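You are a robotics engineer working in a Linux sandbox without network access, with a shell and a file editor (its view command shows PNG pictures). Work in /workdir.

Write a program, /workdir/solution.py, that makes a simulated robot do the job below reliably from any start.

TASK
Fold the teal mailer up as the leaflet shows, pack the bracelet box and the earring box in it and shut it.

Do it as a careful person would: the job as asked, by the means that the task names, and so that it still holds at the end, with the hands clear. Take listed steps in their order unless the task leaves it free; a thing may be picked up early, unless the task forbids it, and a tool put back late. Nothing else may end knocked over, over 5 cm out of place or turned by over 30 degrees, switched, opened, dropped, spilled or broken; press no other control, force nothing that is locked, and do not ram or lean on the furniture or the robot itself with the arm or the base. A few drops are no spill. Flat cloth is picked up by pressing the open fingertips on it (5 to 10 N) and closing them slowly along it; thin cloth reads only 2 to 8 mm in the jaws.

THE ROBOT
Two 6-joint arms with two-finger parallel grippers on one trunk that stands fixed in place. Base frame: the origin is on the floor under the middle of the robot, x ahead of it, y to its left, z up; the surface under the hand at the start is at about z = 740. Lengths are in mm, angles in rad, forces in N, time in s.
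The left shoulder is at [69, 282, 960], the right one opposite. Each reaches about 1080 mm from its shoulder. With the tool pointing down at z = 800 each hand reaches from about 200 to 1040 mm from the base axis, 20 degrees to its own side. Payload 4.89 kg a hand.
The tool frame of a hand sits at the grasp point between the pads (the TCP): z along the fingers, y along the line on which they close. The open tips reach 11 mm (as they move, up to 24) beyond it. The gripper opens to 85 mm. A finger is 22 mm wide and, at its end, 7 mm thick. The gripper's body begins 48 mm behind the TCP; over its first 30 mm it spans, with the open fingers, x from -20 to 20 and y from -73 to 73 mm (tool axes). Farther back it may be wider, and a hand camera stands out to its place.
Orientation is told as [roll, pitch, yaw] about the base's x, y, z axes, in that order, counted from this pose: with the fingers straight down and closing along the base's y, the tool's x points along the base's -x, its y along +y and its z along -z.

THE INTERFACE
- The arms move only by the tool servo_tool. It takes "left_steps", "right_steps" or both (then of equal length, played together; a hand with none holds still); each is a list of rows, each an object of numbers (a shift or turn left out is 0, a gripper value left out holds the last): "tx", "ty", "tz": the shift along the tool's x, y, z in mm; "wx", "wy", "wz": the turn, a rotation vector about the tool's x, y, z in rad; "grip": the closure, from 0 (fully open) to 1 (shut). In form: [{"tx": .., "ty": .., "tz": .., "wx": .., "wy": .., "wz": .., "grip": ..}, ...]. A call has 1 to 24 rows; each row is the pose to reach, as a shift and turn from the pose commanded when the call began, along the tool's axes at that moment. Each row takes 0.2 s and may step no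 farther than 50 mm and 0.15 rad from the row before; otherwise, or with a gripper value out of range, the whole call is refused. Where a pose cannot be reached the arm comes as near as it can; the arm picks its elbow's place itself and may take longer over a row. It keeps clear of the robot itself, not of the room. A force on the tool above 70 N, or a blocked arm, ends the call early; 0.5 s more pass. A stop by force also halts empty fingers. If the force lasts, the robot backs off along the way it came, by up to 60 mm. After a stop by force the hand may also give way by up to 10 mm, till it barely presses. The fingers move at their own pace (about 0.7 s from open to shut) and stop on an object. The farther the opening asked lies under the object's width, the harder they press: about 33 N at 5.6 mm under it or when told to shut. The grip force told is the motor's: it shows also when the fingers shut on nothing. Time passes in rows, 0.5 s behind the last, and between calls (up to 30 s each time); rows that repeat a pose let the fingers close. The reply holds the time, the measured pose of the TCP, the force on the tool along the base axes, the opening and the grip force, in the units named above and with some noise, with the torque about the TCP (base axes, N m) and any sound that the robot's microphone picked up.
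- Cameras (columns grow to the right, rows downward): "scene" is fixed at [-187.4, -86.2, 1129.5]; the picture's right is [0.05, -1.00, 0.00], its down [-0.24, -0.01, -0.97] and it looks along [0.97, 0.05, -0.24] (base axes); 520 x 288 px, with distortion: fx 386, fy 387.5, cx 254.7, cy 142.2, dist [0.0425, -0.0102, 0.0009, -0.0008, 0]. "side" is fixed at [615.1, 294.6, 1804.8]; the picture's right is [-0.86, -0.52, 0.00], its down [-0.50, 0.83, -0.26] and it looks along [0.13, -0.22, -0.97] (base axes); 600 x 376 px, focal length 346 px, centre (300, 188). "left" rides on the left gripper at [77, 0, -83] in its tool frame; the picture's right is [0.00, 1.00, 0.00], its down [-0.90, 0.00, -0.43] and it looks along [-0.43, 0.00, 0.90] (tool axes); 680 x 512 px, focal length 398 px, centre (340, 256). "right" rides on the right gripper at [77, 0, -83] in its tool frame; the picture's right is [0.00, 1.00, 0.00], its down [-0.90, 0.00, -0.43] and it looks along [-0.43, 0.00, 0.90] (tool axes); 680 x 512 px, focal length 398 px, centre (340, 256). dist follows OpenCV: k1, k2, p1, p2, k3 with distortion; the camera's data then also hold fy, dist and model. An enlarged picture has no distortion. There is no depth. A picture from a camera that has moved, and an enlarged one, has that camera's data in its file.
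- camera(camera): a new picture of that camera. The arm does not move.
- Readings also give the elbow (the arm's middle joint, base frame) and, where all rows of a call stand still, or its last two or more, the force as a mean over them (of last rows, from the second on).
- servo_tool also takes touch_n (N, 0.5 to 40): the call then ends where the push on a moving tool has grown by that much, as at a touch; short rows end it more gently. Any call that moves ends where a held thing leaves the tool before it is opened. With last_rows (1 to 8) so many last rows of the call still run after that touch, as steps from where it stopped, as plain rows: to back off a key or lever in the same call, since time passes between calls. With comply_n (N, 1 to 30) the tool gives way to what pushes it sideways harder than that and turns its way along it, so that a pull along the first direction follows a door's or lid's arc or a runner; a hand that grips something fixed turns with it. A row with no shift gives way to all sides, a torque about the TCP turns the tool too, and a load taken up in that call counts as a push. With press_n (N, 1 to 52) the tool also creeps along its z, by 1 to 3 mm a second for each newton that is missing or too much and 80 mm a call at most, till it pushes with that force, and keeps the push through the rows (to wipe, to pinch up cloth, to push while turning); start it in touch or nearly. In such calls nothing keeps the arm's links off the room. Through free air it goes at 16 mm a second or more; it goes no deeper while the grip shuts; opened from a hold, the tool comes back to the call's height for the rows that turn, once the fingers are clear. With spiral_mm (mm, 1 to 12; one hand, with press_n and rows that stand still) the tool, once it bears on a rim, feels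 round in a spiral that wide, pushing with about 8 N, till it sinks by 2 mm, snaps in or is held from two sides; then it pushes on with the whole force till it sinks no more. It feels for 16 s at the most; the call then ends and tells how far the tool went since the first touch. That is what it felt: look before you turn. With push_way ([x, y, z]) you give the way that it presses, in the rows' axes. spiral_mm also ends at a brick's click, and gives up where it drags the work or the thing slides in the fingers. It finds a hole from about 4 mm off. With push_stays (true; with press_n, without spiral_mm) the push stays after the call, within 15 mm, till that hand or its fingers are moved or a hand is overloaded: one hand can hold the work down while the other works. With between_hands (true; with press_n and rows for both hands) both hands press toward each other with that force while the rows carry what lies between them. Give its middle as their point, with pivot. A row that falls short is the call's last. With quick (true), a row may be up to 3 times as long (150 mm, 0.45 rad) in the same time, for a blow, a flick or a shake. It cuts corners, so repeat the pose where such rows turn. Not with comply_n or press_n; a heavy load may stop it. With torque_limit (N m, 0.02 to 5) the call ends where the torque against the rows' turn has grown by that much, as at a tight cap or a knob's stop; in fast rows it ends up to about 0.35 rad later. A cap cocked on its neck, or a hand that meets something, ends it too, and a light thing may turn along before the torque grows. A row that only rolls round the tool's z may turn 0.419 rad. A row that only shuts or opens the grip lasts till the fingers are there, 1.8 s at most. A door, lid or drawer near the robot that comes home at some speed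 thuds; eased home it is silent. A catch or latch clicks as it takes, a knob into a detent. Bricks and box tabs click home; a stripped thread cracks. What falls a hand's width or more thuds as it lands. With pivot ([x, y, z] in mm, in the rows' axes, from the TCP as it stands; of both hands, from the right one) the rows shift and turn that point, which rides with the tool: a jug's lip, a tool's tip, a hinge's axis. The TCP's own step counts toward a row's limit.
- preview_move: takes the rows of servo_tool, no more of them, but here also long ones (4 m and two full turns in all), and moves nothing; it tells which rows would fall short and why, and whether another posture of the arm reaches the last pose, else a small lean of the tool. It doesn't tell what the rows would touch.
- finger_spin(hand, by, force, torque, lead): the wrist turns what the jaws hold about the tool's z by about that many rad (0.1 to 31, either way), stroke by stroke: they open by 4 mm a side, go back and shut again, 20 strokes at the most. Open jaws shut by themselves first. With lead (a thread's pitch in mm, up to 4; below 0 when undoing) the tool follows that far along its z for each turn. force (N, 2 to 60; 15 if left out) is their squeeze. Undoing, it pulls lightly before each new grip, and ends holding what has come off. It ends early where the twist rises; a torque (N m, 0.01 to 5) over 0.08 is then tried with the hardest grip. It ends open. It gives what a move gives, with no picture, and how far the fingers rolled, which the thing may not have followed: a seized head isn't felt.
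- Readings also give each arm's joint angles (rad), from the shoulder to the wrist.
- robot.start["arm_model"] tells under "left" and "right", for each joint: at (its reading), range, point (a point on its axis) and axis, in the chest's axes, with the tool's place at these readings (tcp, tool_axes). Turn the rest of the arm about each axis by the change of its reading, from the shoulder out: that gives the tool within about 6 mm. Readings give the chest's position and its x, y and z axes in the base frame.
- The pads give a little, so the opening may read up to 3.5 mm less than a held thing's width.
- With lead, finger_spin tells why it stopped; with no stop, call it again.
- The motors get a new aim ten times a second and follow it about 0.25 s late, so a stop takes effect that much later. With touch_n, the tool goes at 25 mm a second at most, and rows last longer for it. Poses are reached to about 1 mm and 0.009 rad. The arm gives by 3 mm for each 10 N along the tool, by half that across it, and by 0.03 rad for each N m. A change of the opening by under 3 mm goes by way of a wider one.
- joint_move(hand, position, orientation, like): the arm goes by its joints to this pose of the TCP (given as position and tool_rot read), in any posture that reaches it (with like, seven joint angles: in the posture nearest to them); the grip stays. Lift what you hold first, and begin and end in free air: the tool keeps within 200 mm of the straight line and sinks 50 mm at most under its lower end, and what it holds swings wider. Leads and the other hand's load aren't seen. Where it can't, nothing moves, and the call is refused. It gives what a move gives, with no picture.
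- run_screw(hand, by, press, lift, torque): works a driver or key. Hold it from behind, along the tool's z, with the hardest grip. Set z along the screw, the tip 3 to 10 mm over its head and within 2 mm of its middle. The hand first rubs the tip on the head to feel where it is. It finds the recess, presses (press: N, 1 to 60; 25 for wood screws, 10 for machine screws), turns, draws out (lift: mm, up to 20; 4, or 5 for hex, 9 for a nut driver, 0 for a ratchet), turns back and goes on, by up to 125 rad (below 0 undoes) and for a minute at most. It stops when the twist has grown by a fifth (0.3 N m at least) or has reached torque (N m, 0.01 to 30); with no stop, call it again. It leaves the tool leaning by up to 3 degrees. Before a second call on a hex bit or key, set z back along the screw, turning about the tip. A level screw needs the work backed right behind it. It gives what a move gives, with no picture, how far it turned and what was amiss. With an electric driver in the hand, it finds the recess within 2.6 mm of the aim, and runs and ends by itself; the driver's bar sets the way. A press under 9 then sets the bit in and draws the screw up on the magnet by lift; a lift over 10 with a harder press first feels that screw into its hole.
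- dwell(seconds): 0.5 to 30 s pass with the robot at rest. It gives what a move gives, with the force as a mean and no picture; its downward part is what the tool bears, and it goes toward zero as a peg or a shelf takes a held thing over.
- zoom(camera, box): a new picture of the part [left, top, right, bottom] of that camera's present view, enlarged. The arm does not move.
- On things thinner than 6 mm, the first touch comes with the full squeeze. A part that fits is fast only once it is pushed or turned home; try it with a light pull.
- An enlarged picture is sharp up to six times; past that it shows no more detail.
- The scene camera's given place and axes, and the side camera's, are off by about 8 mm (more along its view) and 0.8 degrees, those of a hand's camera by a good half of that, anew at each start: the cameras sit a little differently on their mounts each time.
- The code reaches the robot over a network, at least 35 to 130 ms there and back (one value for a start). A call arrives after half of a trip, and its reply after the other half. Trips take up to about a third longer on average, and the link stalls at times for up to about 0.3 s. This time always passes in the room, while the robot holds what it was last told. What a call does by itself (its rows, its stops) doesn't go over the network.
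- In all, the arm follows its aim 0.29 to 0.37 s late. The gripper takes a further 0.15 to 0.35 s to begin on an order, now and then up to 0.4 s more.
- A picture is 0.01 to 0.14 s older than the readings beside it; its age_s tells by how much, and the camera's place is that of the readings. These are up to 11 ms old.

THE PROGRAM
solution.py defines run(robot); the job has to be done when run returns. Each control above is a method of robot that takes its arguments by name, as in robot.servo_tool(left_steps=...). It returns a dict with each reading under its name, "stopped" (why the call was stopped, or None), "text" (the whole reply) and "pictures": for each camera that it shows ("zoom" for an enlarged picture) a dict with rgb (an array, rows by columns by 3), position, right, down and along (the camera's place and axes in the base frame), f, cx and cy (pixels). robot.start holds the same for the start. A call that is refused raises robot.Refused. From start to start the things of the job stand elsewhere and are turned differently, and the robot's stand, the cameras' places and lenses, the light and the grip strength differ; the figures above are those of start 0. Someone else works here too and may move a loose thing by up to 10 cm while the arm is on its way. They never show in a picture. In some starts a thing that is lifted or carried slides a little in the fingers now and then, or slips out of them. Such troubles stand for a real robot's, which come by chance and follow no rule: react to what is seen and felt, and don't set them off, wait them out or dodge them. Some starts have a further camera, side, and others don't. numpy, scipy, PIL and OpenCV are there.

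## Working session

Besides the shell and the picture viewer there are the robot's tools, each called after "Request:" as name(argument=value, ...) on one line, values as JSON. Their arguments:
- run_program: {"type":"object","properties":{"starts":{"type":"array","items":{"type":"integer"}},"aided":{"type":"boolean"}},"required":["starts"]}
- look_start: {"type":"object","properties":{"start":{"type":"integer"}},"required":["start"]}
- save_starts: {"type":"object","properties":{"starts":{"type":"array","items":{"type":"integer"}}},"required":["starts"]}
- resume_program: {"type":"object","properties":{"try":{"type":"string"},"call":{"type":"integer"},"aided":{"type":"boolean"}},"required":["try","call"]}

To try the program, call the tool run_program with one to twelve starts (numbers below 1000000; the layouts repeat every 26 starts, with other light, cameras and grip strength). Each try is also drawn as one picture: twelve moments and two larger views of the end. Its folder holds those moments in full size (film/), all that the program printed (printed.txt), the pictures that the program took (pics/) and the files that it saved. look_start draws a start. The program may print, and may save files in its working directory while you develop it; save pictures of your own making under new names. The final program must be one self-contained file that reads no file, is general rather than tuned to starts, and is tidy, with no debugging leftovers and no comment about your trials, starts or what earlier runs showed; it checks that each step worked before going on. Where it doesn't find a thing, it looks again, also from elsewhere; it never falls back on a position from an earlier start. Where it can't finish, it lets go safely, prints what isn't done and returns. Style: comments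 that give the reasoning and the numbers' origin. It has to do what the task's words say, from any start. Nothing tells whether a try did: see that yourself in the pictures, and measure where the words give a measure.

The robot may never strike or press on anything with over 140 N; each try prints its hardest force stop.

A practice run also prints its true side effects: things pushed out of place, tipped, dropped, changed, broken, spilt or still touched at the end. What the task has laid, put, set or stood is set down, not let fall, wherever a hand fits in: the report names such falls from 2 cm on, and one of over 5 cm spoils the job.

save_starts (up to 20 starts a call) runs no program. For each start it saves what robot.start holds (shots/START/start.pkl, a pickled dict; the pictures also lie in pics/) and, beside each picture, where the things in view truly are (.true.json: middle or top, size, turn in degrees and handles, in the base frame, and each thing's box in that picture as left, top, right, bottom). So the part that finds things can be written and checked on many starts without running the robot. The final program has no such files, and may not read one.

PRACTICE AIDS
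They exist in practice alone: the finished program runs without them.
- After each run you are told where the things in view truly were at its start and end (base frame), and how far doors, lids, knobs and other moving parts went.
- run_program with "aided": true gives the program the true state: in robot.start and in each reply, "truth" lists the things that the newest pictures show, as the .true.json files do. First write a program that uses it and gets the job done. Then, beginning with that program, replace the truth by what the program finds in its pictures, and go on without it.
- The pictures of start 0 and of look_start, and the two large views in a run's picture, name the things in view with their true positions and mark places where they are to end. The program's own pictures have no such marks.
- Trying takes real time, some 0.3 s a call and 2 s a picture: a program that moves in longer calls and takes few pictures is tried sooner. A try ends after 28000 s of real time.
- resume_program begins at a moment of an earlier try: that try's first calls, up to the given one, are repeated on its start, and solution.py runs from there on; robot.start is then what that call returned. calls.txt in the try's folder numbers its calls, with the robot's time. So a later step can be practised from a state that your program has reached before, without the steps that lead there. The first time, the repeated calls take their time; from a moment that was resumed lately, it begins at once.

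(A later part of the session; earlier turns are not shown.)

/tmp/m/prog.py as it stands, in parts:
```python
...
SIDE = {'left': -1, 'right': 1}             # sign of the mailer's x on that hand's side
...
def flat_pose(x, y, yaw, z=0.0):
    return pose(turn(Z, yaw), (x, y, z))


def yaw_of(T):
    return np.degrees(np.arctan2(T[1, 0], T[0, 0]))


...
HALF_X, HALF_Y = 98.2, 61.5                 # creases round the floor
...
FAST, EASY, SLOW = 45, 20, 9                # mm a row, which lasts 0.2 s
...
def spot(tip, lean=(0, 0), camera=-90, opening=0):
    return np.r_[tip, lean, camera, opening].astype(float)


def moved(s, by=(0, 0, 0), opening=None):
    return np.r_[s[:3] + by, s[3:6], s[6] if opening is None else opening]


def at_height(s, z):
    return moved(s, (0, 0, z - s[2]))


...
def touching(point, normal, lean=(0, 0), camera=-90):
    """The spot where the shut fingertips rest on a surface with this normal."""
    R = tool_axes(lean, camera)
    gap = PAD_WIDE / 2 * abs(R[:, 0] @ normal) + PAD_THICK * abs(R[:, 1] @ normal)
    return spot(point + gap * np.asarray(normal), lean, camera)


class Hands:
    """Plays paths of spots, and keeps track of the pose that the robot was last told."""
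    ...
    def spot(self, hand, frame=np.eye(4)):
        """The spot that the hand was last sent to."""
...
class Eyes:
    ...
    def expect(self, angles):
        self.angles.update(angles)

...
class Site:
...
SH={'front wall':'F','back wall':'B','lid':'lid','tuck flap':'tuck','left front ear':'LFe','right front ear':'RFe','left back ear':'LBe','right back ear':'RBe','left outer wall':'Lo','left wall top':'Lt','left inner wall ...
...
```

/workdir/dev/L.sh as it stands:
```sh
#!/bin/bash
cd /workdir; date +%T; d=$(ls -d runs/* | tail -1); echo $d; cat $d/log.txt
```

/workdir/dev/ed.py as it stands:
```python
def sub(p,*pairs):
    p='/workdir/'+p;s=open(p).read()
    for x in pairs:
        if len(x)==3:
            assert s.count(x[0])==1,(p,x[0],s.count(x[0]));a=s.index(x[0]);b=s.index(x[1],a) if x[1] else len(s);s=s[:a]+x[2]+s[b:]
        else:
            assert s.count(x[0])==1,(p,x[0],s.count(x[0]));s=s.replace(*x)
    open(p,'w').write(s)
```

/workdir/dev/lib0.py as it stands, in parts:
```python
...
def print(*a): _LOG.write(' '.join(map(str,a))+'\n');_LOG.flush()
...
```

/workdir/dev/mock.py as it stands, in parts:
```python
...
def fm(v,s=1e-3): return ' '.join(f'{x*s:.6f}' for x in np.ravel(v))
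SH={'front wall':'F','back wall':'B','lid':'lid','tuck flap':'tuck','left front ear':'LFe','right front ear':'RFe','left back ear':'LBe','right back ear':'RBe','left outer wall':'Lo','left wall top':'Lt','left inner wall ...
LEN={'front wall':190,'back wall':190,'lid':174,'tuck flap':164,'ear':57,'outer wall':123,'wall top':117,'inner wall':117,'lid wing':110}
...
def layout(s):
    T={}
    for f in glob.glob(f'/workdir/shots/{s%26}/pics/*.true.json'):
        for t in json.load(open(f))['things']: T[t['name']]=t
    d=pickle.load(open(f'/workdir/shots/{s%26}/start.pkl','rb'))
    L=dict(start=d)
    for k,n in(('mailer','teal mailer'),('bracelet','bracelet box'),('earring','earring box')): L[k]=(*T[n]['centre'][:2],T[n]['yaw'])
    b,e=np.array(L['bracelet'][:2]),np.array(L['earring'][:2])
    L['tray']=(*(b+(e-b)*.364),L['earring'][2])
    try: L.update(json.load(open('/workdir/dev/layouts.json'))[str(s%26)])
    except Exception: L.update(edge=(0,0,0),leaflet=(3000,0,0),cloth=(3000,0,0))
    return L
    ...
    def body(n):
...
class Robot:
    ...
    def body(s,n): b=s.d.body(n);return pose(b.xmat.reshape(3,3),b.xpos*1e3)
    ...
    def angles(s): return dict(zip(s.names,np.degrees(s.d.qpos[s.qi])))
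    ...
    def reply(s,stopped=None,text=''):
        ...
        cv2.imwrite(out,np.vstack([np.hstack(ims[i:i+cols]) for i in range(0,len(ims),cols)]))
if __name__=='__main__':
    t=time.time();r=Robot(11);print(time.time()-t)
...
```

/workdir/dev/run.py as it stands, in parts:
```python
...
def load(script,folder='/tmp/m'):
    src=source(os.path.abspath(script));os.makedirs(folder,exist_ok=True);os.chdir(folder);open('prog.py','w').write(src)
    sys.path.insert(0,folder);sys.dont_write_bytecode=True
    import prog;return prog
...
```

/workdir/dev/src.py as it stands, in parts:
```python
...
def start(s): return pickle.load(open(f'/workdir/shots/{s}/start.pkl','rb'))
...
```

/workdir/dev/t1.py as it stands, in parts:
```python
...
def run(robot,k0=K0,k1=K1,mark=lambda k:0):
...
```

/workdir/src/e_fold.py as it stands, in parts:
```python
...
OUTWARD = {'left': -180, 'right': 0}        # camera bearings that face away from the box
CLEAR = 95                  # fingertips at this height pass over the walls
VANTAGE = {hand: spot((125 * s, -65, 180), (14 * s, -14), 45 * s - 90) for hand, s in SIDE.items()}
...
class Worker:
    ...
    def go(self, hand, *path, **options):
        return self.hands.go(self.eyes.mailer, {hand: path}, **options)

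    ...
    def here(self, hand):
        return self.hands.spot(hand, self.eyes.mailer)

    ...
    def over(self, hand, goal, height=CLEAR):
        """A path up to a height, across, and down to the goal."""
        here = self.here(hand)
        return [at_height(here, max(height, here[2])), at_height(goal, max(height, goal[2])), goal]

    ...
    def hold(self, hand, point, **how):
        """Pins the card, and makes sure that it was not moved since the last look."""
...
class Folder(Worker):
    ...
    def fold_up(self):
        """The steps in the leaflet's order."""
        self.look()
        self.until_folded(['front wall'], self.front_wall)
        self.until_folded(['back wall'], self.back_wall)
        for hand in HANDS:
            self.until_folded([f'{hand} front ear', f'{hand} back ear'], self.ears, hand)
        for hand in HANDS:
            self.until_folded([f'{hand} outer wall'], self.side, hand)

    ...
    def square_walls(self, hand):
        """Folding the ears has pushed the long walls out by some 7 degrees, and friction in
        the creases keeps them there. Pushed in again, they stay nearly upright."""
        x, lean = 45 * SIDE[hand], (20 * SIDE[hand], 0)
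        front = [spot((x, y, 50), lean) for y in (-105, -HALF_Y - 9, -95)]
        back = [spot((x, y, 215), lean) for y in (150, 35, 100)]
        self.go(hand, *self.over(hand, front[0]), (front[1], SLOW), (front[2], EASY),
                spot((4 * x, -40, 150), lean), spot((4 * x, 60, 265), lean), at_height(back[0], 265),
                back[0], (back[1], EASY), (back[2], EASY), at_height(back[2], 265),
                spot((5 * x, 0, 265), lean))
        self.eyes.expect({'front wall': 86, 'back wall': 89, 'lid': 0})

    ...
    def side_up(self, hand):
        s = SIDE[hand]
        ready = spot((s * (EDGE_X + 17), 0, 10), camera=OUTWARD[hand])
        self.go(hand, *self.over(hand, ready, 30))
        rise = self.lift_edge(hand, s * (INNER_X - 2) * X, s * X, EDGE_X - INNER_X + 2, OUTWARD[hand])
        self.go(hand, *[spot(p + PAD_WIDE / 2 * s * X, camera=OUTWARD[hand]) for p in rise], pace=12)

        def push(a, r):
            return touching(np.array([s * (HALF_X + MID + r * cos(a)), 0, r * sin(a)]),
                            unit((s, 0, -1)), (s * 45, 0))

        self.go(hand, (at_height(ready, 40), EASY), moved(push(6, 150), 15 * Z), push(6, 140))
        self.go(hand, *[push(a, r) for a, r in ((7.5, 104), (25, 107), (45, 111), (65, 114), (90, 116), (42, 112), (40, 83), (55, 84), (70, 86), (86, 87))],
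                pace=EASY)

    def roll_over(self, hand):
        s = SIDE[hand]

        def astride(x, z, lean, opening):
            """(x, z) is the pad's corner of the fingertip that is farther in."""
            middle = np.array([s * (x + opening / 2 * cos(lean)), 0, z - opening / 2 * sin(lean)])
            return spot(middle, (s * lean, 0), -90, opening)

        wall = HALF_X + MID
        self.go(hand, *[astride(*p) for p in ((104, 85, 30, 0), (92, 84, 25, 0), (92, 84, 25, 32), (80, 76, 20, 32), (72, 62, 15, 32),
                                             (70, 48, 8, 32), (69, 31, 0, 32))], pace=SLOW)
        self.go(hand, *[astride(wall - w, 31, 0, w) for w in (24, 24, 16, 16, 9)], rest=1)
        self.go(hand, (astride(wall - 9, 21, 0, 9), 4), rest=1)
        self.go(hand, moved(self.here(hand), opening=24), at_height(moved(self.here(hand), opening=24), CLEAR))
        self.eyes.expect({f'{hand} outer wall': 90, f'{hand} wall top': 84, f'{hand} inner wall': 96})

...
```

```bash
cd /workdir; dev/L.sh | cut -c1-200
```

```text
16:44:12
runs/025_start11
--- stage 0
[1] hold 198.4s/354 R(28.3,-6.4,6.2)F(1,2,35) | B=80 lid=-11 
[2] hold 199.6s/355 R(28.4,-6.0,6.1)F(7,1,43) | 
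   look 0.97 moved 0.1 err(-0.5,0.9,0.5) lid=-16/-11
[4] square_walls 206.1s/367 L(-147.0,81.6,265.1) r44N | F=87 
[5] square_walls 212.1s/380 L(-224.8,-0.1,263.5) r44N | B=92 lid=1 
[6] side_up 215.6s/386 L(-245.1,0.8,10.1) r44N | 
[7] lift_edge 217.6s/389 L(-243.5,1.4,-0.0)F(-1,1,2) r43N | 
[8] lift_edge 219.3s/393 L(-239.9,0.8,-0.0)F(-15,1,2) r43N | 
[9] lift_edge 221.4s/399 L(-223.7,1.0,41.2)F(-14,1,10) r43N | Li=31 Lt=12 
[10] lift_edge 222.6s/401 L(-242.5,0.4,36.6) r45N | Li=11 Lt=0 
[11] side_up 225.3s/407 L(-204.0,0.9,40.6)F(-2,0,2) r44N | Li=53 Lt=13 
[12] side_up 229.4s/416 L(-244.7,1.0,8.3) r44N | Li=23 Lt=1 
[13] side_up 234.9s/426 L(-110.3,1.4,80.9)F(-2,-0,-0) r44N | Li=26 Lt=3 Lo=79 LFe=88 B=81 Lw=4 
[14] fine 236.0s/429 L(-103.0,1.4,84.2) r43N | Lo=84 
[15] fine 237.2s/432 L(-90.8,1.3,84.7)F(-2,0,1) r43N | Li=30 Lt=6 Lo=90 LBe=90 LFe=90 
[16] fine 238.9s/436 L(-105.5,2.5,76.9)w31.5F(-2,1,-0) r44N | Li=32 
[17] fine 240.0s/437 L(-95.0,2.5,72.0)w32.9F(-2,-0,4) r43N | Lt=17 Li=50 
[18] fine 241.1s/440 L(-86.7,2.5,61.0)w33.9F(-0,3,6) r43N | Lt=50 Li=54 lid=-2 
[19] fine 242.2s/442 L(-84.5,1.6,47.6)w33.5F(0,-1,4) r44N | Lt=80 LBe=92 B=83 
[20] fine 243.4s/445 L(-84.4,1.4,31.4)w32.5F(-1,-1,3) r44N | Lt=87 Li=59 Lo=89 LBe=90 
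[21] fine 244.5s/447 L(-87.7,1.5,30.9)w23.8F(-2,1,-0) r45N | Lt=90 Li=66 B=84 
[22] fine 245.6s/449 L(-87.7,1.5,30.9)w23.8F(-2,0,-0) r44N | 
[23] fine 247.5s/452 L(-91.0,1.9,31.1)w18.8F(2,0,-0) r43N | Li=75 
[24] fine 248.6s/454 L(-91.0,1.8,31.1)w18.8F(1,-0,-0) r44N | 
[25] fine 250.4s/456 L(-91.8,1.6,31.6)w17.0F(6,0,1) r43N | Lt=82 Li=85 
[26] fine 251.9s/459 L(-92.0,1.5,31.6)w16.4F(2,-6,22) r43N | 
[27] fine 254.1s/463 L(-94.7,1.7,20.4)w24.2F(2,-0,-1) r44N | Li=91 Lt=78 
[28] fine 255.4s/465 L(-94.8,1.9,93.7)w23.6 r42N | Li=51 Lt=51 LBe=87 LFe=87 Lo=51 
```

```bash
cd /workdir/dev; python - <<'E'
from ed import sub
sub('src/e_fold.py',("        x, lean = 45 * SIDE[hand], (20 * SIDE[hand], 0)\n","        self.eyes.expect({'front wall': 86, 'back wall': 89","""        s = SIDE[hand]
        front = [spot((s * 60, y, 50), (s * 20, 0)) for y in (-105, -HALF_Y - 8, -90)]
        ear = [touching(np.array([s * 96, y, z]), Z, (0, -28), OUTWARD[hand])
               for y, z in ((44, 76), (45, 61), (30, 57), (26, 80))]
        self.go(hand, *self.over(hand, front[0]), (front[1], SLOW), (front[2], EASY), at_height(front[2], CLEAR),
                ear[0], *[(p, 5) for p in ear[1:]])
"""),("'back wall': 89, 'lid': 0}","'back wall': 88}"),
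("        self.go(hand, *[astride(*p) for p in ((104","        self.go(hand, moved(self.here(hand), opening=24)","""        self.go(hand, *[astride(*p) for p in ROLL], pace=SLOW)
        self.go(hand, astride(wall - 8, 14, 0, 6), rest=3)
        self.go(hand, (astride(wall - 8, 7, 0, 6), 4), rest=1)
"""),("CLEAR = 95 ","ROLL=((104, 85, 30, 0), (92, 84, 25, 0), (92, 84, 25, 32), (80, 76, 20, 32), (72, 62, 15, 32),(70, 48, 8, 32), (69, 31, 0, 32),(69,16,0,32))\nCLEAR = 95 "))
E
cat > bench.py <<'E'
"""bench.py: helpers for perturbed trials from a mock checkpoint"""
import sys,os,pickle,copy,base64,zlib,time
sys.path.insert(0,'/workdir/dev');import run,mock,numpy as np
from multiprocessing import Pool
P=run.load('/workdir/dev/t1.py','/tmp/b');P.log=lambda *a:0
def setup(k,seed,err=1.3,plastic={},folder='/tmp/m'):
    r=pickle.load(open(f'{folder}/ck{k}.pkl','rb'));g=np.random.default_rng(seed);r.rng=g
    for i in range(r.m.ngeom):
        n=r.m.geom(i).name
        if n!='desk': r.m.geom_friction[i,0]*=np.random.default_rng(seed+999*('_pad' in n or '_fol' in n)).uniform(.8,1.25)
    for n,(a,b) in plastic.items(): r.p[r.names.index(n)]+=g.uniform(a,b)
    r.My*=g.uniform(.93,1.07,len(r.My))
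    r.bias={h:g.normal(0,1,(3,4)) for h in P.HANDS}
    r.start.update(r.reply());H=P.Hands(r);H.told={h:r.cmd[h].copy() for h in P.HANDS};H.opening={h:max(0,r.wcmd[h]) for h in P.HANDS};E=P.Eyes(r,H);S=P.Site.__new__(P.Site)
    E.mailer,E.angles,E.errors,S.__dict__=pickle.loads(zlib.decompress(base64.b64decode(r.state)))
    e=P.flat_pose(*g.normal(0,1,3)*(err,err,.3*err))
    def look(*a): B=r.body('floor');E.mailer=P.flat_pose(*B[:2,3],P.yaw_of(B),740)@e;return 0
    E.look=look;look()
    return r,H,E,P.Folder(H,E),S,e
def A(r,*ns): a={mock.SH[n]:v for n,v in r.angles().items()};return ' '.join(f'{n}={a[n]:.0f}' for n in ns)
E
cat > b1.py <<'E'
from bench import *
V=dict(a=P.ROLL,
 b=((104,85,30,0),(92,92,25,0),(78,92,25,0),(78,92,25,42),(66,80,20,42),(60,64,15,42),(60,46,8,42),(60,30,0,42),(61,18,0,42)),
 c=((104,85,30,0),(92,90,25,0),(92,90,25,38),(76,84,22,38),(66,68,15,38),(64,48,8,38),(64,30,0,38),(64,17,0,38)))
def trial(a):
    v,sq,seed=a;P.ROLL=V[v]
    r,H,E,f,S,e=setup(5,seed,plastic={'front wall':(-3,4),'back wall':(-1,7),'lid':(-8,0)});o=''
    try:
        f.hold('right',(30,-8),brace=(-1,0))
        if sq: f.square_walls('left')
        o=A(r,'F','B','lid');f.side_up('left');o+=' | '+A(r,'B','Lw');H.heard='';r.peak=0;f.roll_over('left')
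    except Exception as x: o+=repr(x)[:40]
    i=r.names.index('left wall top')
    return 'click' in H.heard,o+' | '+A(r,'Lo','Lt','Li')+f' p={r.p[i:i+2].round()} e={e[:2,3].round(1)}'
if __name__=='__main__':
  with Pool(2) as p:
    for v in sys.argv[1]:
      for sq in (1,0):
        R=p.map(trial,[(v,sq,s) for s in range(int(sys.argv[2]))]);print(v,sq,sum(x[0] for x in R))
        for k,x in enumerate(R):
            if k<2 or not x[0] and sq: print('  ',k,*x)
E
time python b1.py abc 10
```

```text
a 1 8
   0 True F=89 B=84 lid=-7 | B=84 Lw=-0 | Lo=90 Lt=80 Li=101 p=[44. 51.] e=[0.5 0.6]
   1 True F=88 B=88 lid=-6 | B=88 Lw=-0 | Lo=90 Lt=79 Li=101 p=[46. 52.] e=[-1.4  1.2]
   4 False F=88 B=80 lid=1 | B=80 Lw=-0 | Lo=51 Lt=38 Li=63 p=[33. 55.] e=[ 1.  -1.7]
   6 False F=88 B=81 lid=-4 | B=81 Lw=-0 | Lo=51 Lt=40 Li=62 p=[35. 55.] e=[-0. -2.]
a 0 0
   0 False F=77 B=76 lid=-7 | B=76 Lw=-0 | Lo=51 Lt=31 Li=63 p=[27. 55.] e=[0.5 0.6]
   1 False F=77 B=77 lid=-6 | B=77 Lw=-0 | Lo=51 Lt=29 Li=65 p=[25. 57.] e=[-1.4  1.2]
b 1 8
   0 True F=89 B=84 lid=-7 | B=84 Lw=-0 | Lo=90 Lt=79 Li=101 p=[44. 51.] e=[0.5 0.6]
   1 True F=88 B=88 lid=-6 | B=88 Lw=-0 | Lo=90 Lt=79 Li=101 p=[44. 52.] e=[-1.4  1.2]
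   4 False F=88 B=80 lid=1 | B=80 Lw=-0 | Lo=51 Lt=38 Li=63 p=[33. 55.] e=[ 1.  -1.7]
   6 False F=88 B=81 lid=-4 | B=81 Lw=-0 | Lo=51 Lt=39 Li=63 p=[34. 55.] e=[-0. -2.]
b 0 0
   0 False F=77 B=76 lid=-7 | B=76 Lw=-0 | Lo=51 Lt=29 Li=62 p=[25. 55.] e=[0.5 0.6]
   1 False F=77 B=77 lid=-6 | B=77 Lw=-0 | Lo=51 Lt=29 Li=64 p=[25. 56.] e=[-1.4  1.2]
c 1 8
   0 True F=89 B=84 lid=-7 | B=84 Lw=-0 | Lo=90 Lt=80 Li=101 p=[45. 51.] e=[0.5 0.6]
   1 True F=88 B=88 lid=-6 | B=88 Lw=-0 | Lo=90 Lt=80 Li=101 p=[45. 52.] e=[-1.4  1.2]
   4 False F=88 B=80 lid=1 | B=80 Lw=-0 | Lo=51 Lt=38 Li=63 p=[33. 55.] e=[ 1.  -1.7]
   6 False F=88 B=81 lid=-4 | B=81 Lw=-0 | Lo=51 Lt=40 Li=62 p=[35. 55.] e=[-0. -2.]
c 0 0
   0 False F=77 B=76 lid=-7 | B=76 Lw=-0 | Lo=50 Lt=30 Li=63 p=[26. 55.] e=[0.5 0.6]
   1 False F=77 B=77 lid=-6 | B=77 Lw=-0 | Lo=51 Lt=29 Li=65 p=[25. 57.] e=[-1.4  1.2]
real	5m24.918s
user	9m6.944s
sys	0m0.261s
```

```bash
cd /workdir && ls . src dev runs | head -120 && wc -l src/*
```

```text
.:
dev
pics
runs
shots
solution.py
src
start0

dev:
L.sh
a.png
b1.py
bench.py
blank.png
devkit.py
e1.py
e2.py
ed.py
fitc.py
geom.py
layouts.json
lib0.py
m_scene0.png
m_scene1.png
m_scene2.png
m_side0.png
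m_side1.png
m_side2.png
mk.py
mklay.py
mock.py
mont.py
p1.py
p2.py
p3.py
rect.py
run.py
s1.py
see.py
src.py
summ.py
t1.py
t2.py
t3.py
t4.py
top.png
top.py
v1.py
v2.py
v3.py
v4.py
v5.py

runs:
003_start4
004_start11
005_start11
006_start11
007_start11
008_start11
009_start11
010_start11
011_start11
012_start11
013_start11
014_start11
015_start11
016_start15
016_start16
017_start16
018_start16
019_start16
020_start16
021_start16
022_start0
022_start10
022_start17
022_start2
022_start23
022_start25
022_start5
022_start6
022_start7
022_start9
023_start14
023_start2
023_start25
023_start9
024_start11
024_start2
024_start25
025_start11

src:
a_geometry.py
b_motion.py
c_vision.py
d_seeing.py
d_site.py
e_fold.py
f_place.py
g_pack.py
  226 src/a_geometry.py
  191 src/b_motion.py
  231 src/c_vision.py
   93 src/d_seeing.py
   95 src/d_site.py
  315 src/e_fold.py
  132 src/f_place.py
  228 src/g_pack.py
 1511 total
```

```bash
cd /workdir && cat src/a_geometry.py src/b_motion.py
```

```text
import re

import cv2
import numpy as np
from scipy import ndimage
from scipy.optimize import least_squares
from scipy.spatial.transform import Rotation

# ----------------------------------------------------------------------------
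# Poses. Lengths are in mm and angles in degrees; a pose is a 4 x 4 matrix.
# ----------------------------------------------------------------------------
X, Y, Z = np.eye(3)
HANDS = ('left', 'right')
SIDE = {'left': -1, 'right': 1}             # sign of the mailer's x on that hand's side
OTHER = {'left': 'right', 'right': 'left'}


class Failed(Exception):
    """A step did not work; the text says which."""


def unit(v):
    v = np.asarray(v, float)
    return v / np.linalg.norm(v, axis=-1, keepdims=True)


def sin(degrees):
    return np.sin(np.radians(degrees))


def cos(degrees):
    return np.cos(np.radians(degrees))


def wrap(degrees, period=360):
    return (degrees + period / 2) % period - period / 2


def turn(axis, degrees):
    x, y, z = unit(axis)
    K = np.array([[0, -z, y], [z, 0, -x], [-y, x, 0]])
    return np.eye(3) + sin(degrees) * K + (1 - cos(degrees)) * K @ K


def pose(R=np.eye(3), p=(0, 0, 0)):
    T = np.eye(4)
    T[:3, :3], T[:3, 3] = R, p
    return T


def inverse(T):
    return pose(T[:3, :3].T, -T[:3, :3].T @ T[:3, 3])


def apply(T, points):
    return np.asarray(points, float) @ T[:3, :3].T + T[:3, 3]


def shifted(T, by):
    return pose(T[:3, :3], T[:3, 3] + by)


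def swing(point, axis, degrees):
    """The motion that turns about the line through a point."""
    R = turn(axis, degrees)
    return pose(R, point - R @ point)


def flat_pose(x, y, yaw, z=0.0):
    return pose(turn(Z, yaw), (x, y, z))


def yaw_of(T):
    return np.degrees(np.arctan2(T[1, 0], T[0, 0]))


def rotvec(R):
    return Rotation.from_matrix(R).as_rotvec()


def blend(A, B, part):
    """The pose that part of the way from A to B."""
    R = Rotation.from_rotvec(part * rotvec(A[:3, :3].T @ B[:3, :3])).as_matrix()
    return pose(A[:3, :3] @ R, A[:3, 3] + part * (B[:3, 3] - A[:3, 3]))


def steps(start, end, longest):
    """Even steps from start (left out) to end."""
    count = max(1, int(np.ceil(abs(end - start) / longest)))
    return np.linspace(start, end, count + 1)[1:]


# ----------------------------------------------------------------------------
# The mailer. Its frame lies on the desk under the middle of its floor, with x
# to the right, y toward the lid and z up. The outlines are the die-cut's,
# measured on the flat blank. Creases lie in the middle of the 3 mm card; each
# is at 0 when flat and at 90 in the shut box.
# ----------------------------------------------------------------------------
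CARD = 3.0
MID = CARD / 2
HALF_X, HALF_Y = 98.2, 61.5                 # creases round the floor
EAR_X, TOP_X, INNER_X, EDGE_X = 94.8, 161.2, 168.1, 228.0
FRONT_Y, LID_Y, TUCK_Y, END_Y = -124.0, 124.5, 244.1, 300.0
WING_X = 87.0
RIM = TOP_X - HALF_X + CARD                 # height of the finished side walls


def both_sides(right_half):
    return right_half + [(-x, y) for x, y in right_half[::-1]]


def die_cut():
    """name: (parent, point on the crease, axis that folds it inward, outline)."""
    panels = {
        'floor': (None, (0, 0), X, both_sides([(HALF_X, -HALF_Y), (HALF_X, HALF_Y)])),
        'front wall': ('floor', (0, -HALF_Y), -X, both_sides([(EAR_X, FRONT_Y), (EAR_X, -HALF_Y)])),
        'back wall': ('floor', (0, HALF_Y), X, both_sides([(EAR_X, HALF_Y), (EAR_X, LID_Y)])),
        'lid': ('back wall', (0, LID_Y), X, both_sides([(WING_X, LID_Y), (WING_X, TUCK_Y)])),
        'tuck flap': ('lid', (0, TUCK_Y), X, both_sides(
            [(82, TUCK_Y), (82, 280), (79.3, 290), (72, 297.3), (62, END_Y)])),
    }
    ear = [(EAR_X, 65.2), (148, 65.2), (151.9, 69), (151.9, 105.6), (127.5, 120), (EAR_X, 122.5)]
    wing = [(WING_X, 127.2), (96.6, 129.3), (105.2, 133.8), (113.4, 140), (122, 149.6),
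            (130.9, 162), (140.3, 177.8), (140.3, 218.7), (WING_X, 237.2)]
    for side, s in SIDE.items():
        for name, parent, outline in (
                ('front ear', 'front wall', [(x, -y) for x, y in ear[::-1]]),
                ('back ear', 'back wall', ear),
                ('lid wing', 'lid', wing),
                ('outer wall', 'floor',
                 [(HALF_X, -62.2), (TOP_X, -62.2), (TOP_X, 62.2), (HALF_X, 62.2)]),
                ('wall top', side + ' outer wall',
                 [(TOP_X, -58.7), (INNER_X, -58.7), (INNER_X, 58.7), (TOP_X, 58.7)]),
                ('inner wall', side + ' wall top',
                 [(INNER_X, -58.7), (EDGE_X, -55.7), (EDGE_X, 55.7), (INNER_X, 58.7)])):
            panels[f'{side} {name}'] = (parent, (s * outline[0][0], 0), -s * Y,
                                        [(s * x, y) for x, y in outline[::s]])
    return {name: (parent, np.r_[point, MID], axis, np.array([(x, y, MID) for x, y in outline]))
            for name, (parent, point, axis, outline) in panels.items()}


PANELS = die_cut()
BLANK = [outline for *_, outline in PANELS.values()]


def fold(angles):
    """For each panel, the motion from its place in the flat blank to its folded place."""
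    placed = {None: np.eye(4)}
    for name, (parent, point, axis, _) in PANELS.items():
        angle = angles.get(name, 0)
        placed[name] = placed[parent] @ swing(point, axis, angle) if angle else placed[parent]
    return placed


# ----------------------------------------------------------------------------
# The arms: a turning base, two links and three wrist joints. They keep the
# posture they start in (elbow up), so the joints follow in closed form.
# ----------------------------------------------------------------------------
class Arm:
    RADII = np.array([25, 45, 42, 32, 55, 55, 58, 45, 45, 50, 60])

    def __init__(self, model, chest):
        points, axes = np.array(model['point']) + chest, np.array(model['axis'])
        across = axes[1]

        def in_plane(v):
            return np.linalg.norm(v - across * (v @ across))

        self.base = points[0]
        self.upper, self.fore = in_plane(points[3] - points[1]), in_plane(points[4] - points[3])
        self.knuckle = abs((points[6] - points[5]) @ axes[5])
        self.aside = (points[6] - points[0]) @ across
        self.tool = abs((np.array(model['tcp']) + chest - points[5]) @ axes[6])
        self.ranges = np.degrees(model['range'])

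    def solve(self, T):
        """The posture for a stack of tool poses: a dict of arrays."""
        along = T[..., :3, 2]
        wrist = T[..., :3, 3] - self.tool * along
        d = wrist - self.base
        far = np.maximum(np.hypot(d[..., 0], d[..., 1]), abs(self.aside) + 1)
        heading = np.arctan2(d[..., 1], d[..., 0]) - np.arcsin(self.aside / far)
        out = np.stack([np.cos(heading), np.sin(heading), 0 * heading], -1)
        across = np.cross(Z, out)
        link = np.cross(along, across)
        upright = np.linalg.norm(link, axis=-1)        # 0 where two wrist axes fall in line
        link /= np.maximum(upright, 1e-6)[..., None]
        end = d - self.knuckle * link
        u, v = (end * out).sum(-1), end[..., 2]
        span = np.hypot(u, v)
        rise = np.arctan2(v, u) + np.arccos(np.clip(
            (span ** 2 + self.upper ** 2 - self.fore ** 2) / (2 * span * self.upper), -1, 1))
        camera_side = -T[..., :3, 0]
        roll = np.arctan2((np.cross(link, camera_side) * along).sum(-1), (link * camera_side).sum(-1))
        return {'slack': self.upper + self.fore - span, 'span': span, 'far': far, 'upright': upright,
                'roll': np.degrees(roll), 'wrist': wrist, 'link': link, 'across': across,
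                'elbow': self.base + self.upper * (np.cos(rise)[..., None] * out
                                                   + np.sin(rise)[..., None] * Z)}

    def balls(self, T):
        """Centres of balls that enclose the hand, the wrist and the forearm."""
        q = self.solve(T)
        knuckle = q['wrist'] - self.knuckle * q['link']
        joint = knuckle - self.aside * q['across']
        hand = [T[..., :3, :3] @ p + T[..., :3, 3] for p in (-15 * Z, -80 * Z, -160 * Z, 80 * X - 96 * Z)]
        return np.stack(hand + [q['wrist'], knuckle]
                        + [joint + (q['elbow'] - joint) * k / 4 for k in range(5)], -2)

    def margin(self, T):
        """How far tool poses are from what the arm cannot do; a degree counts as 2 mm."""
        q = self.solve(T)
        return np.min([q['slack'], q['span'] - 160, 2 * (self.ranges[-1, 1] - np.abs(q['roll'])),
                       200 * (q['upright'] - 0.3)], 0)

    def give(self, T):
        """How far the fingertips yield to a force, as a matrix in mm/N. The data sheet
        gives the tool's part; the joints' parts (rad per kN m) come from pressing on a desk."""
        q, along = self.solve(T), T[:3, 2]
        joints = ((0.36, Z, self.base), (0.33, q['across'], self.base), (0.1, q['across'], q['elbow']),
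                  (1.4, q['across'], q['wrist'] - self.knuckle * q['link']),
                  (0.2, q['link'], q['wrist']))
        give = 0.24 * np.eye(3) + 0.08 * np.outer(along, along)
        for soft, axis, point in joints:
            lever = np.cross(axis, apply(T, 24 * Z) - point) / 1000
            give += soft * np.outer(lever, lever)
        return give


# ----------------------------------------------------------------------------
# Moving the hands. A "spot" tells where a hand is in seven numbers: the point
# between its fingertips, how far its wrist leans toward +x and toward +y, the
# bearing of its camera, and its opening. Paths run straight in these numbers,
# so a wrist never rolls the wrong way round.
# ----------------------------------------------------------------------------
DESK = 740.0
PAD_WIDE, PAD_THICK, FULL_OPEN = 22.0, 7.5, 85.0
FAST, EASY, SLOW = 45, 20, 9                # mm a row, which lasts 0.2 s
ROW_TURN, CALL_ROWS = 0.14, 24              # just inside servo_tool's limits


def finger_length(opening):
    """The tips swing out from 11 to 24 mm past the TCP on links 57.5 mm long."""
    return np.sqrt(57.5 ** 2 - (opening / 2 - 5.6) ** 2) - 33.1


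def spot(tip, lean=(0, 0), camera=-90, opening=0):
    return np.r_[tip, lean, camera, opening].astype(float)


def moved(s, by=(0, 0, 0), opening=None):
    return np.r_[s[:3] + by, s[3:6], s[6] if opening is None else opening]


def at_height(s, z):
    return moved(s, (0, 0, z - s[2]))


def tool_axes(lean, camera):
    leaning = Rotation.from_rotvec(np.radians([-lean[1], lean[0], 0])).as_matrix()
    return leaning @ turn(Z, camera) @ np.diag([1.0, -1.0, -1.0])


def tool_pose(s):
    R = tool_axes(s[3:5], s[5])
    return pose(R, s[:3] - R[:, 2] * finger_length(s[6]))


def carried(frame, s):
    """A spot given in a level frame, told in that frame's parent."""
    return np.r_[apply(frame, s[:3]), frame[:2, :2] @ s[3:5], s[5] + yaw_of(frame), s[6]]


def touching(point, normal, lean=(0, 0), camera=-90):
    """The spot where the shut fingertips rest on a surface with this normal."""
    R = tool_axes(lean, camera)
    gap = PAD_WIDE / 2 * abs(R[:, 0] @ normal) + PAD_THICK * abs(R[:, 1] @ normal)
    return spot(point + gap * np.asarray(normal), lean, camera)


class Hands:
    """Plays paths of spots, and keeps track of the pose that the robot was last told."""

    def __init__(self, robot):
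        self.robot, self.reading = robot, robot.start
        chest = np.array(robot.start['chest position'])
        self.arms = {h: Arm(robot.start['arm_model'][h], chest) for h in HANDS}
        self.told = {h: self.measured(h) for h in HANDS}
        self.opening = {h: min(FULL_OPEN, self.width(h)) for h in HANDS}
        self.guessed = set()
        self.heard = ''

    def measured(self, hand):
        R = Rotation.from_euler('xyz', self.reading[hand + '_tool_rot']).as_matrix()
        return pose(R @ np.diag([-1.0, 1.0, -1.0]), self.reading[hand + '_position'])

    def force(self, hand):
        return np.array(self.reading.get(hand + '_mean force', self.reading[hand + '_ft_force']))

    def width(self, hand):
        return self.reading[hand + '_grip_width']

    def tip(self, hand, frame):
        """Where the fingertips really are."""
        return apply(inverse(frame) @ self.measured(hand), Z * finger_length(self.width(hand)))

    def spot(self, hand, frame=np.eye(4)):
        """The spot that the hand was last sent to."""
        T, opening = self.told[hand], self.opening[hand]
        up = -T[:3, 2]
        lean = np.degrees(up[:2] / np.sinc(np.arccos(min(1.0, up[2])) / np.pi))
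        side = tool_axes(lean, 0).T @ T[:3, 0]
        camera = np.degrees(np.arctan2(-side[1], side[0]))
        return carried(inverse(frame), spot(apply(T, Z * finger_length(opening)), lean, camera, opening))

    def unwound(self, hand, s):
        """The same spot, with the camera's bearing counted so that no path crosses the wrist's
        end stop. That lies where the camera points away from the arm's base."""
        across = self.arms[hand].solve(tool_pose(s))['across']
        middle = np.degrees(np.arctan2(-across[0], across[1])) - 180
        return np.r_[s[:5], middle + wrap(s[5] - middle), s[6]]

    def rows(self, hand, goal, pace):
        """The fewest (pose, opening) that lead on to a spot."""
        start, goal, count = self.unwound(hand, self.spot(hand)), self.unwound(hand, goal), 1
        while True:
            spots = np.linspace(start, goal, count + 1)
            poses = np.array([tool_pose(s) for s in spots])
            turns = rotvec(poses[:-1, :3, :3].transpose(0, 2, 1) @ poses[1:, :3, :3])
            over = max(np.linalg.norm(np.diff(poses[:, :3, 3], axis=0), axis=1).max() / pace,
                       np.linalg.norm(turns, axis=1).max() / ROW_TURN,
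                       np.radians(abs(goal[5] - start[5])) / count / ROW_TURN)
            if over <= 1:
                return list(zip(poses[1:], spots[1:, 6]))
            count = int(count * over) + 1

    def go(self, frame, paths, pace=FAST, rest=0, carrying=False):
        """Plays a list of spots for one hand or both; True if what is carried was lost.

        A spot may come as (spot, pace). rest adds rows that stand still at the end.
        """
        rows = {}
        for hand, path in paths.items():
            told, opening, rows[hand] = self.told[hand], self.opening[hand], []
            for item in path:
                s, own_pace = item if isinstance(item, tuple) else (item, pace)
                rows[hand] += self.rows(hand, carried(frame, s), own_pace)
                self.told[hand], self.opening[hand] = rows[hand][-1]
            self.told[hand], self.opening[hand] = told, opening
        count, done = max(map(len, rows.values())) + rest, 0
        while done < count:
            part, before = range(done, min(count, done + CALL_ROWS)), dict(self.told)
            stopped = self.call({h: [r[min(k, len(r) - 1)] for k in part] for h, r in rows.items()})
            done = part.stop
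            if stopped and 'left the tool' in stopped:
                if carrying:
                    return True
                # Card that slides between the fingers counts as dropped. That also resets
                # the other hand's aim, so both take up their paths again.
                reached = part.start + int(re.search(r'row (\d+)', stopped)[1]) - 1
                for h in HANDS:
                    r = rows.get(h, [(before[h], self.opening[h])])
                    r = r[min(reached, len(r) - 1):]
                    rows[h] = [(blend(self.told[h], r[0][0], k / 3), self.opening[h]) for k in (1, 2)] + r
                count, done = max(map(len, rows.values())) + rest, 0
            elif stopped:
                raise Failed(f'a move was stopped ({stopped})')
        return False

    def call(self, rows):
        arguments = {}
        for hand, part in rows.items():
            arguments[hand + '_steps'] = []
            for k, (T, opening) in enumerate(part):
                D = inverse(self.told[hand]) @ T
                row = dict(zip(('tx', 'ty', 'tz', 'wx', 'wy', 'wz'),
                               map(float, np.r_[D[:3, 3], rotvec(D[:3, :3])])))
                # A change under 3 mm would go by way of a wider opening, so they are saved up.
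                change = abs(opening - self.opening[hand])
                ahead = max([abs(o - opening) for _, o in part[k:k + 4]])
                if change > 0.1 and ahead < 0.1 or min(change, ahead) > 6:
                    row['grip'] = float(np.clip(1 - opening / FULL_OPEN, 0, 1))
                    self.opening[hand] = opening
                arguments[hand + '_steps'].append(row)
        self.reading = self.robot.servo_tool(**arguments)
        text, stopped = self.reading['text'], self.reading['stopped']
        self.heard += text
        short = 'short by' in text or 'out of reach' in text
        for hand, part in rows.items():
            self.told[hand] = part[-1][0]
        self.guessed.update(HANDS if stopped else rows if short else ())
        for hand in list(self.guessed):
            # The robot has changed its aim by itself: it lies where the hand would be unloaded.
            T, F = self.measured(hand), self.force(hand)
            if np.linalg.norm(F) < 2:
                self.guessed.remove(hand)
                self.told[hand] = T
            elif stopped or short:
                self.told[hand] = shifted(T, -self.arms[hand].give(T) @ F)
        if short:
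            raise Failed('a hand could not get to where it was needed')
        return stopped

    def rise(self, height):
        low = {hand: [at_height(self.spot(hand), height)] for hand in HANDS if self.spot(hand)[2] < height - 1}
        if low:
            self.go(np.eye(4), low)

    def loaded(self, frame, hand, s, push):
        """The spot to aim for, so that fingertips which are stopped at s push with a force."""
        R = frame[:3, :3]
        return moved(s, R.T @ self.arms[hand].give(tool_pose(carried(frame, s))) @ R @ push)

    def apart(self, poses):
        """The gap between the two arms, for a stack of tool poses of each."""
        left, right = (self.arms[hand].balls(poses[hand]) for hand in HANDS)
        gaps = np.linalg.norm(left[..., None, :] - right[..., None, :, :], axis=-1)
        return (gaps - Arm.RADII - Arm.RADII[:, None]).min((-1, -2))
```

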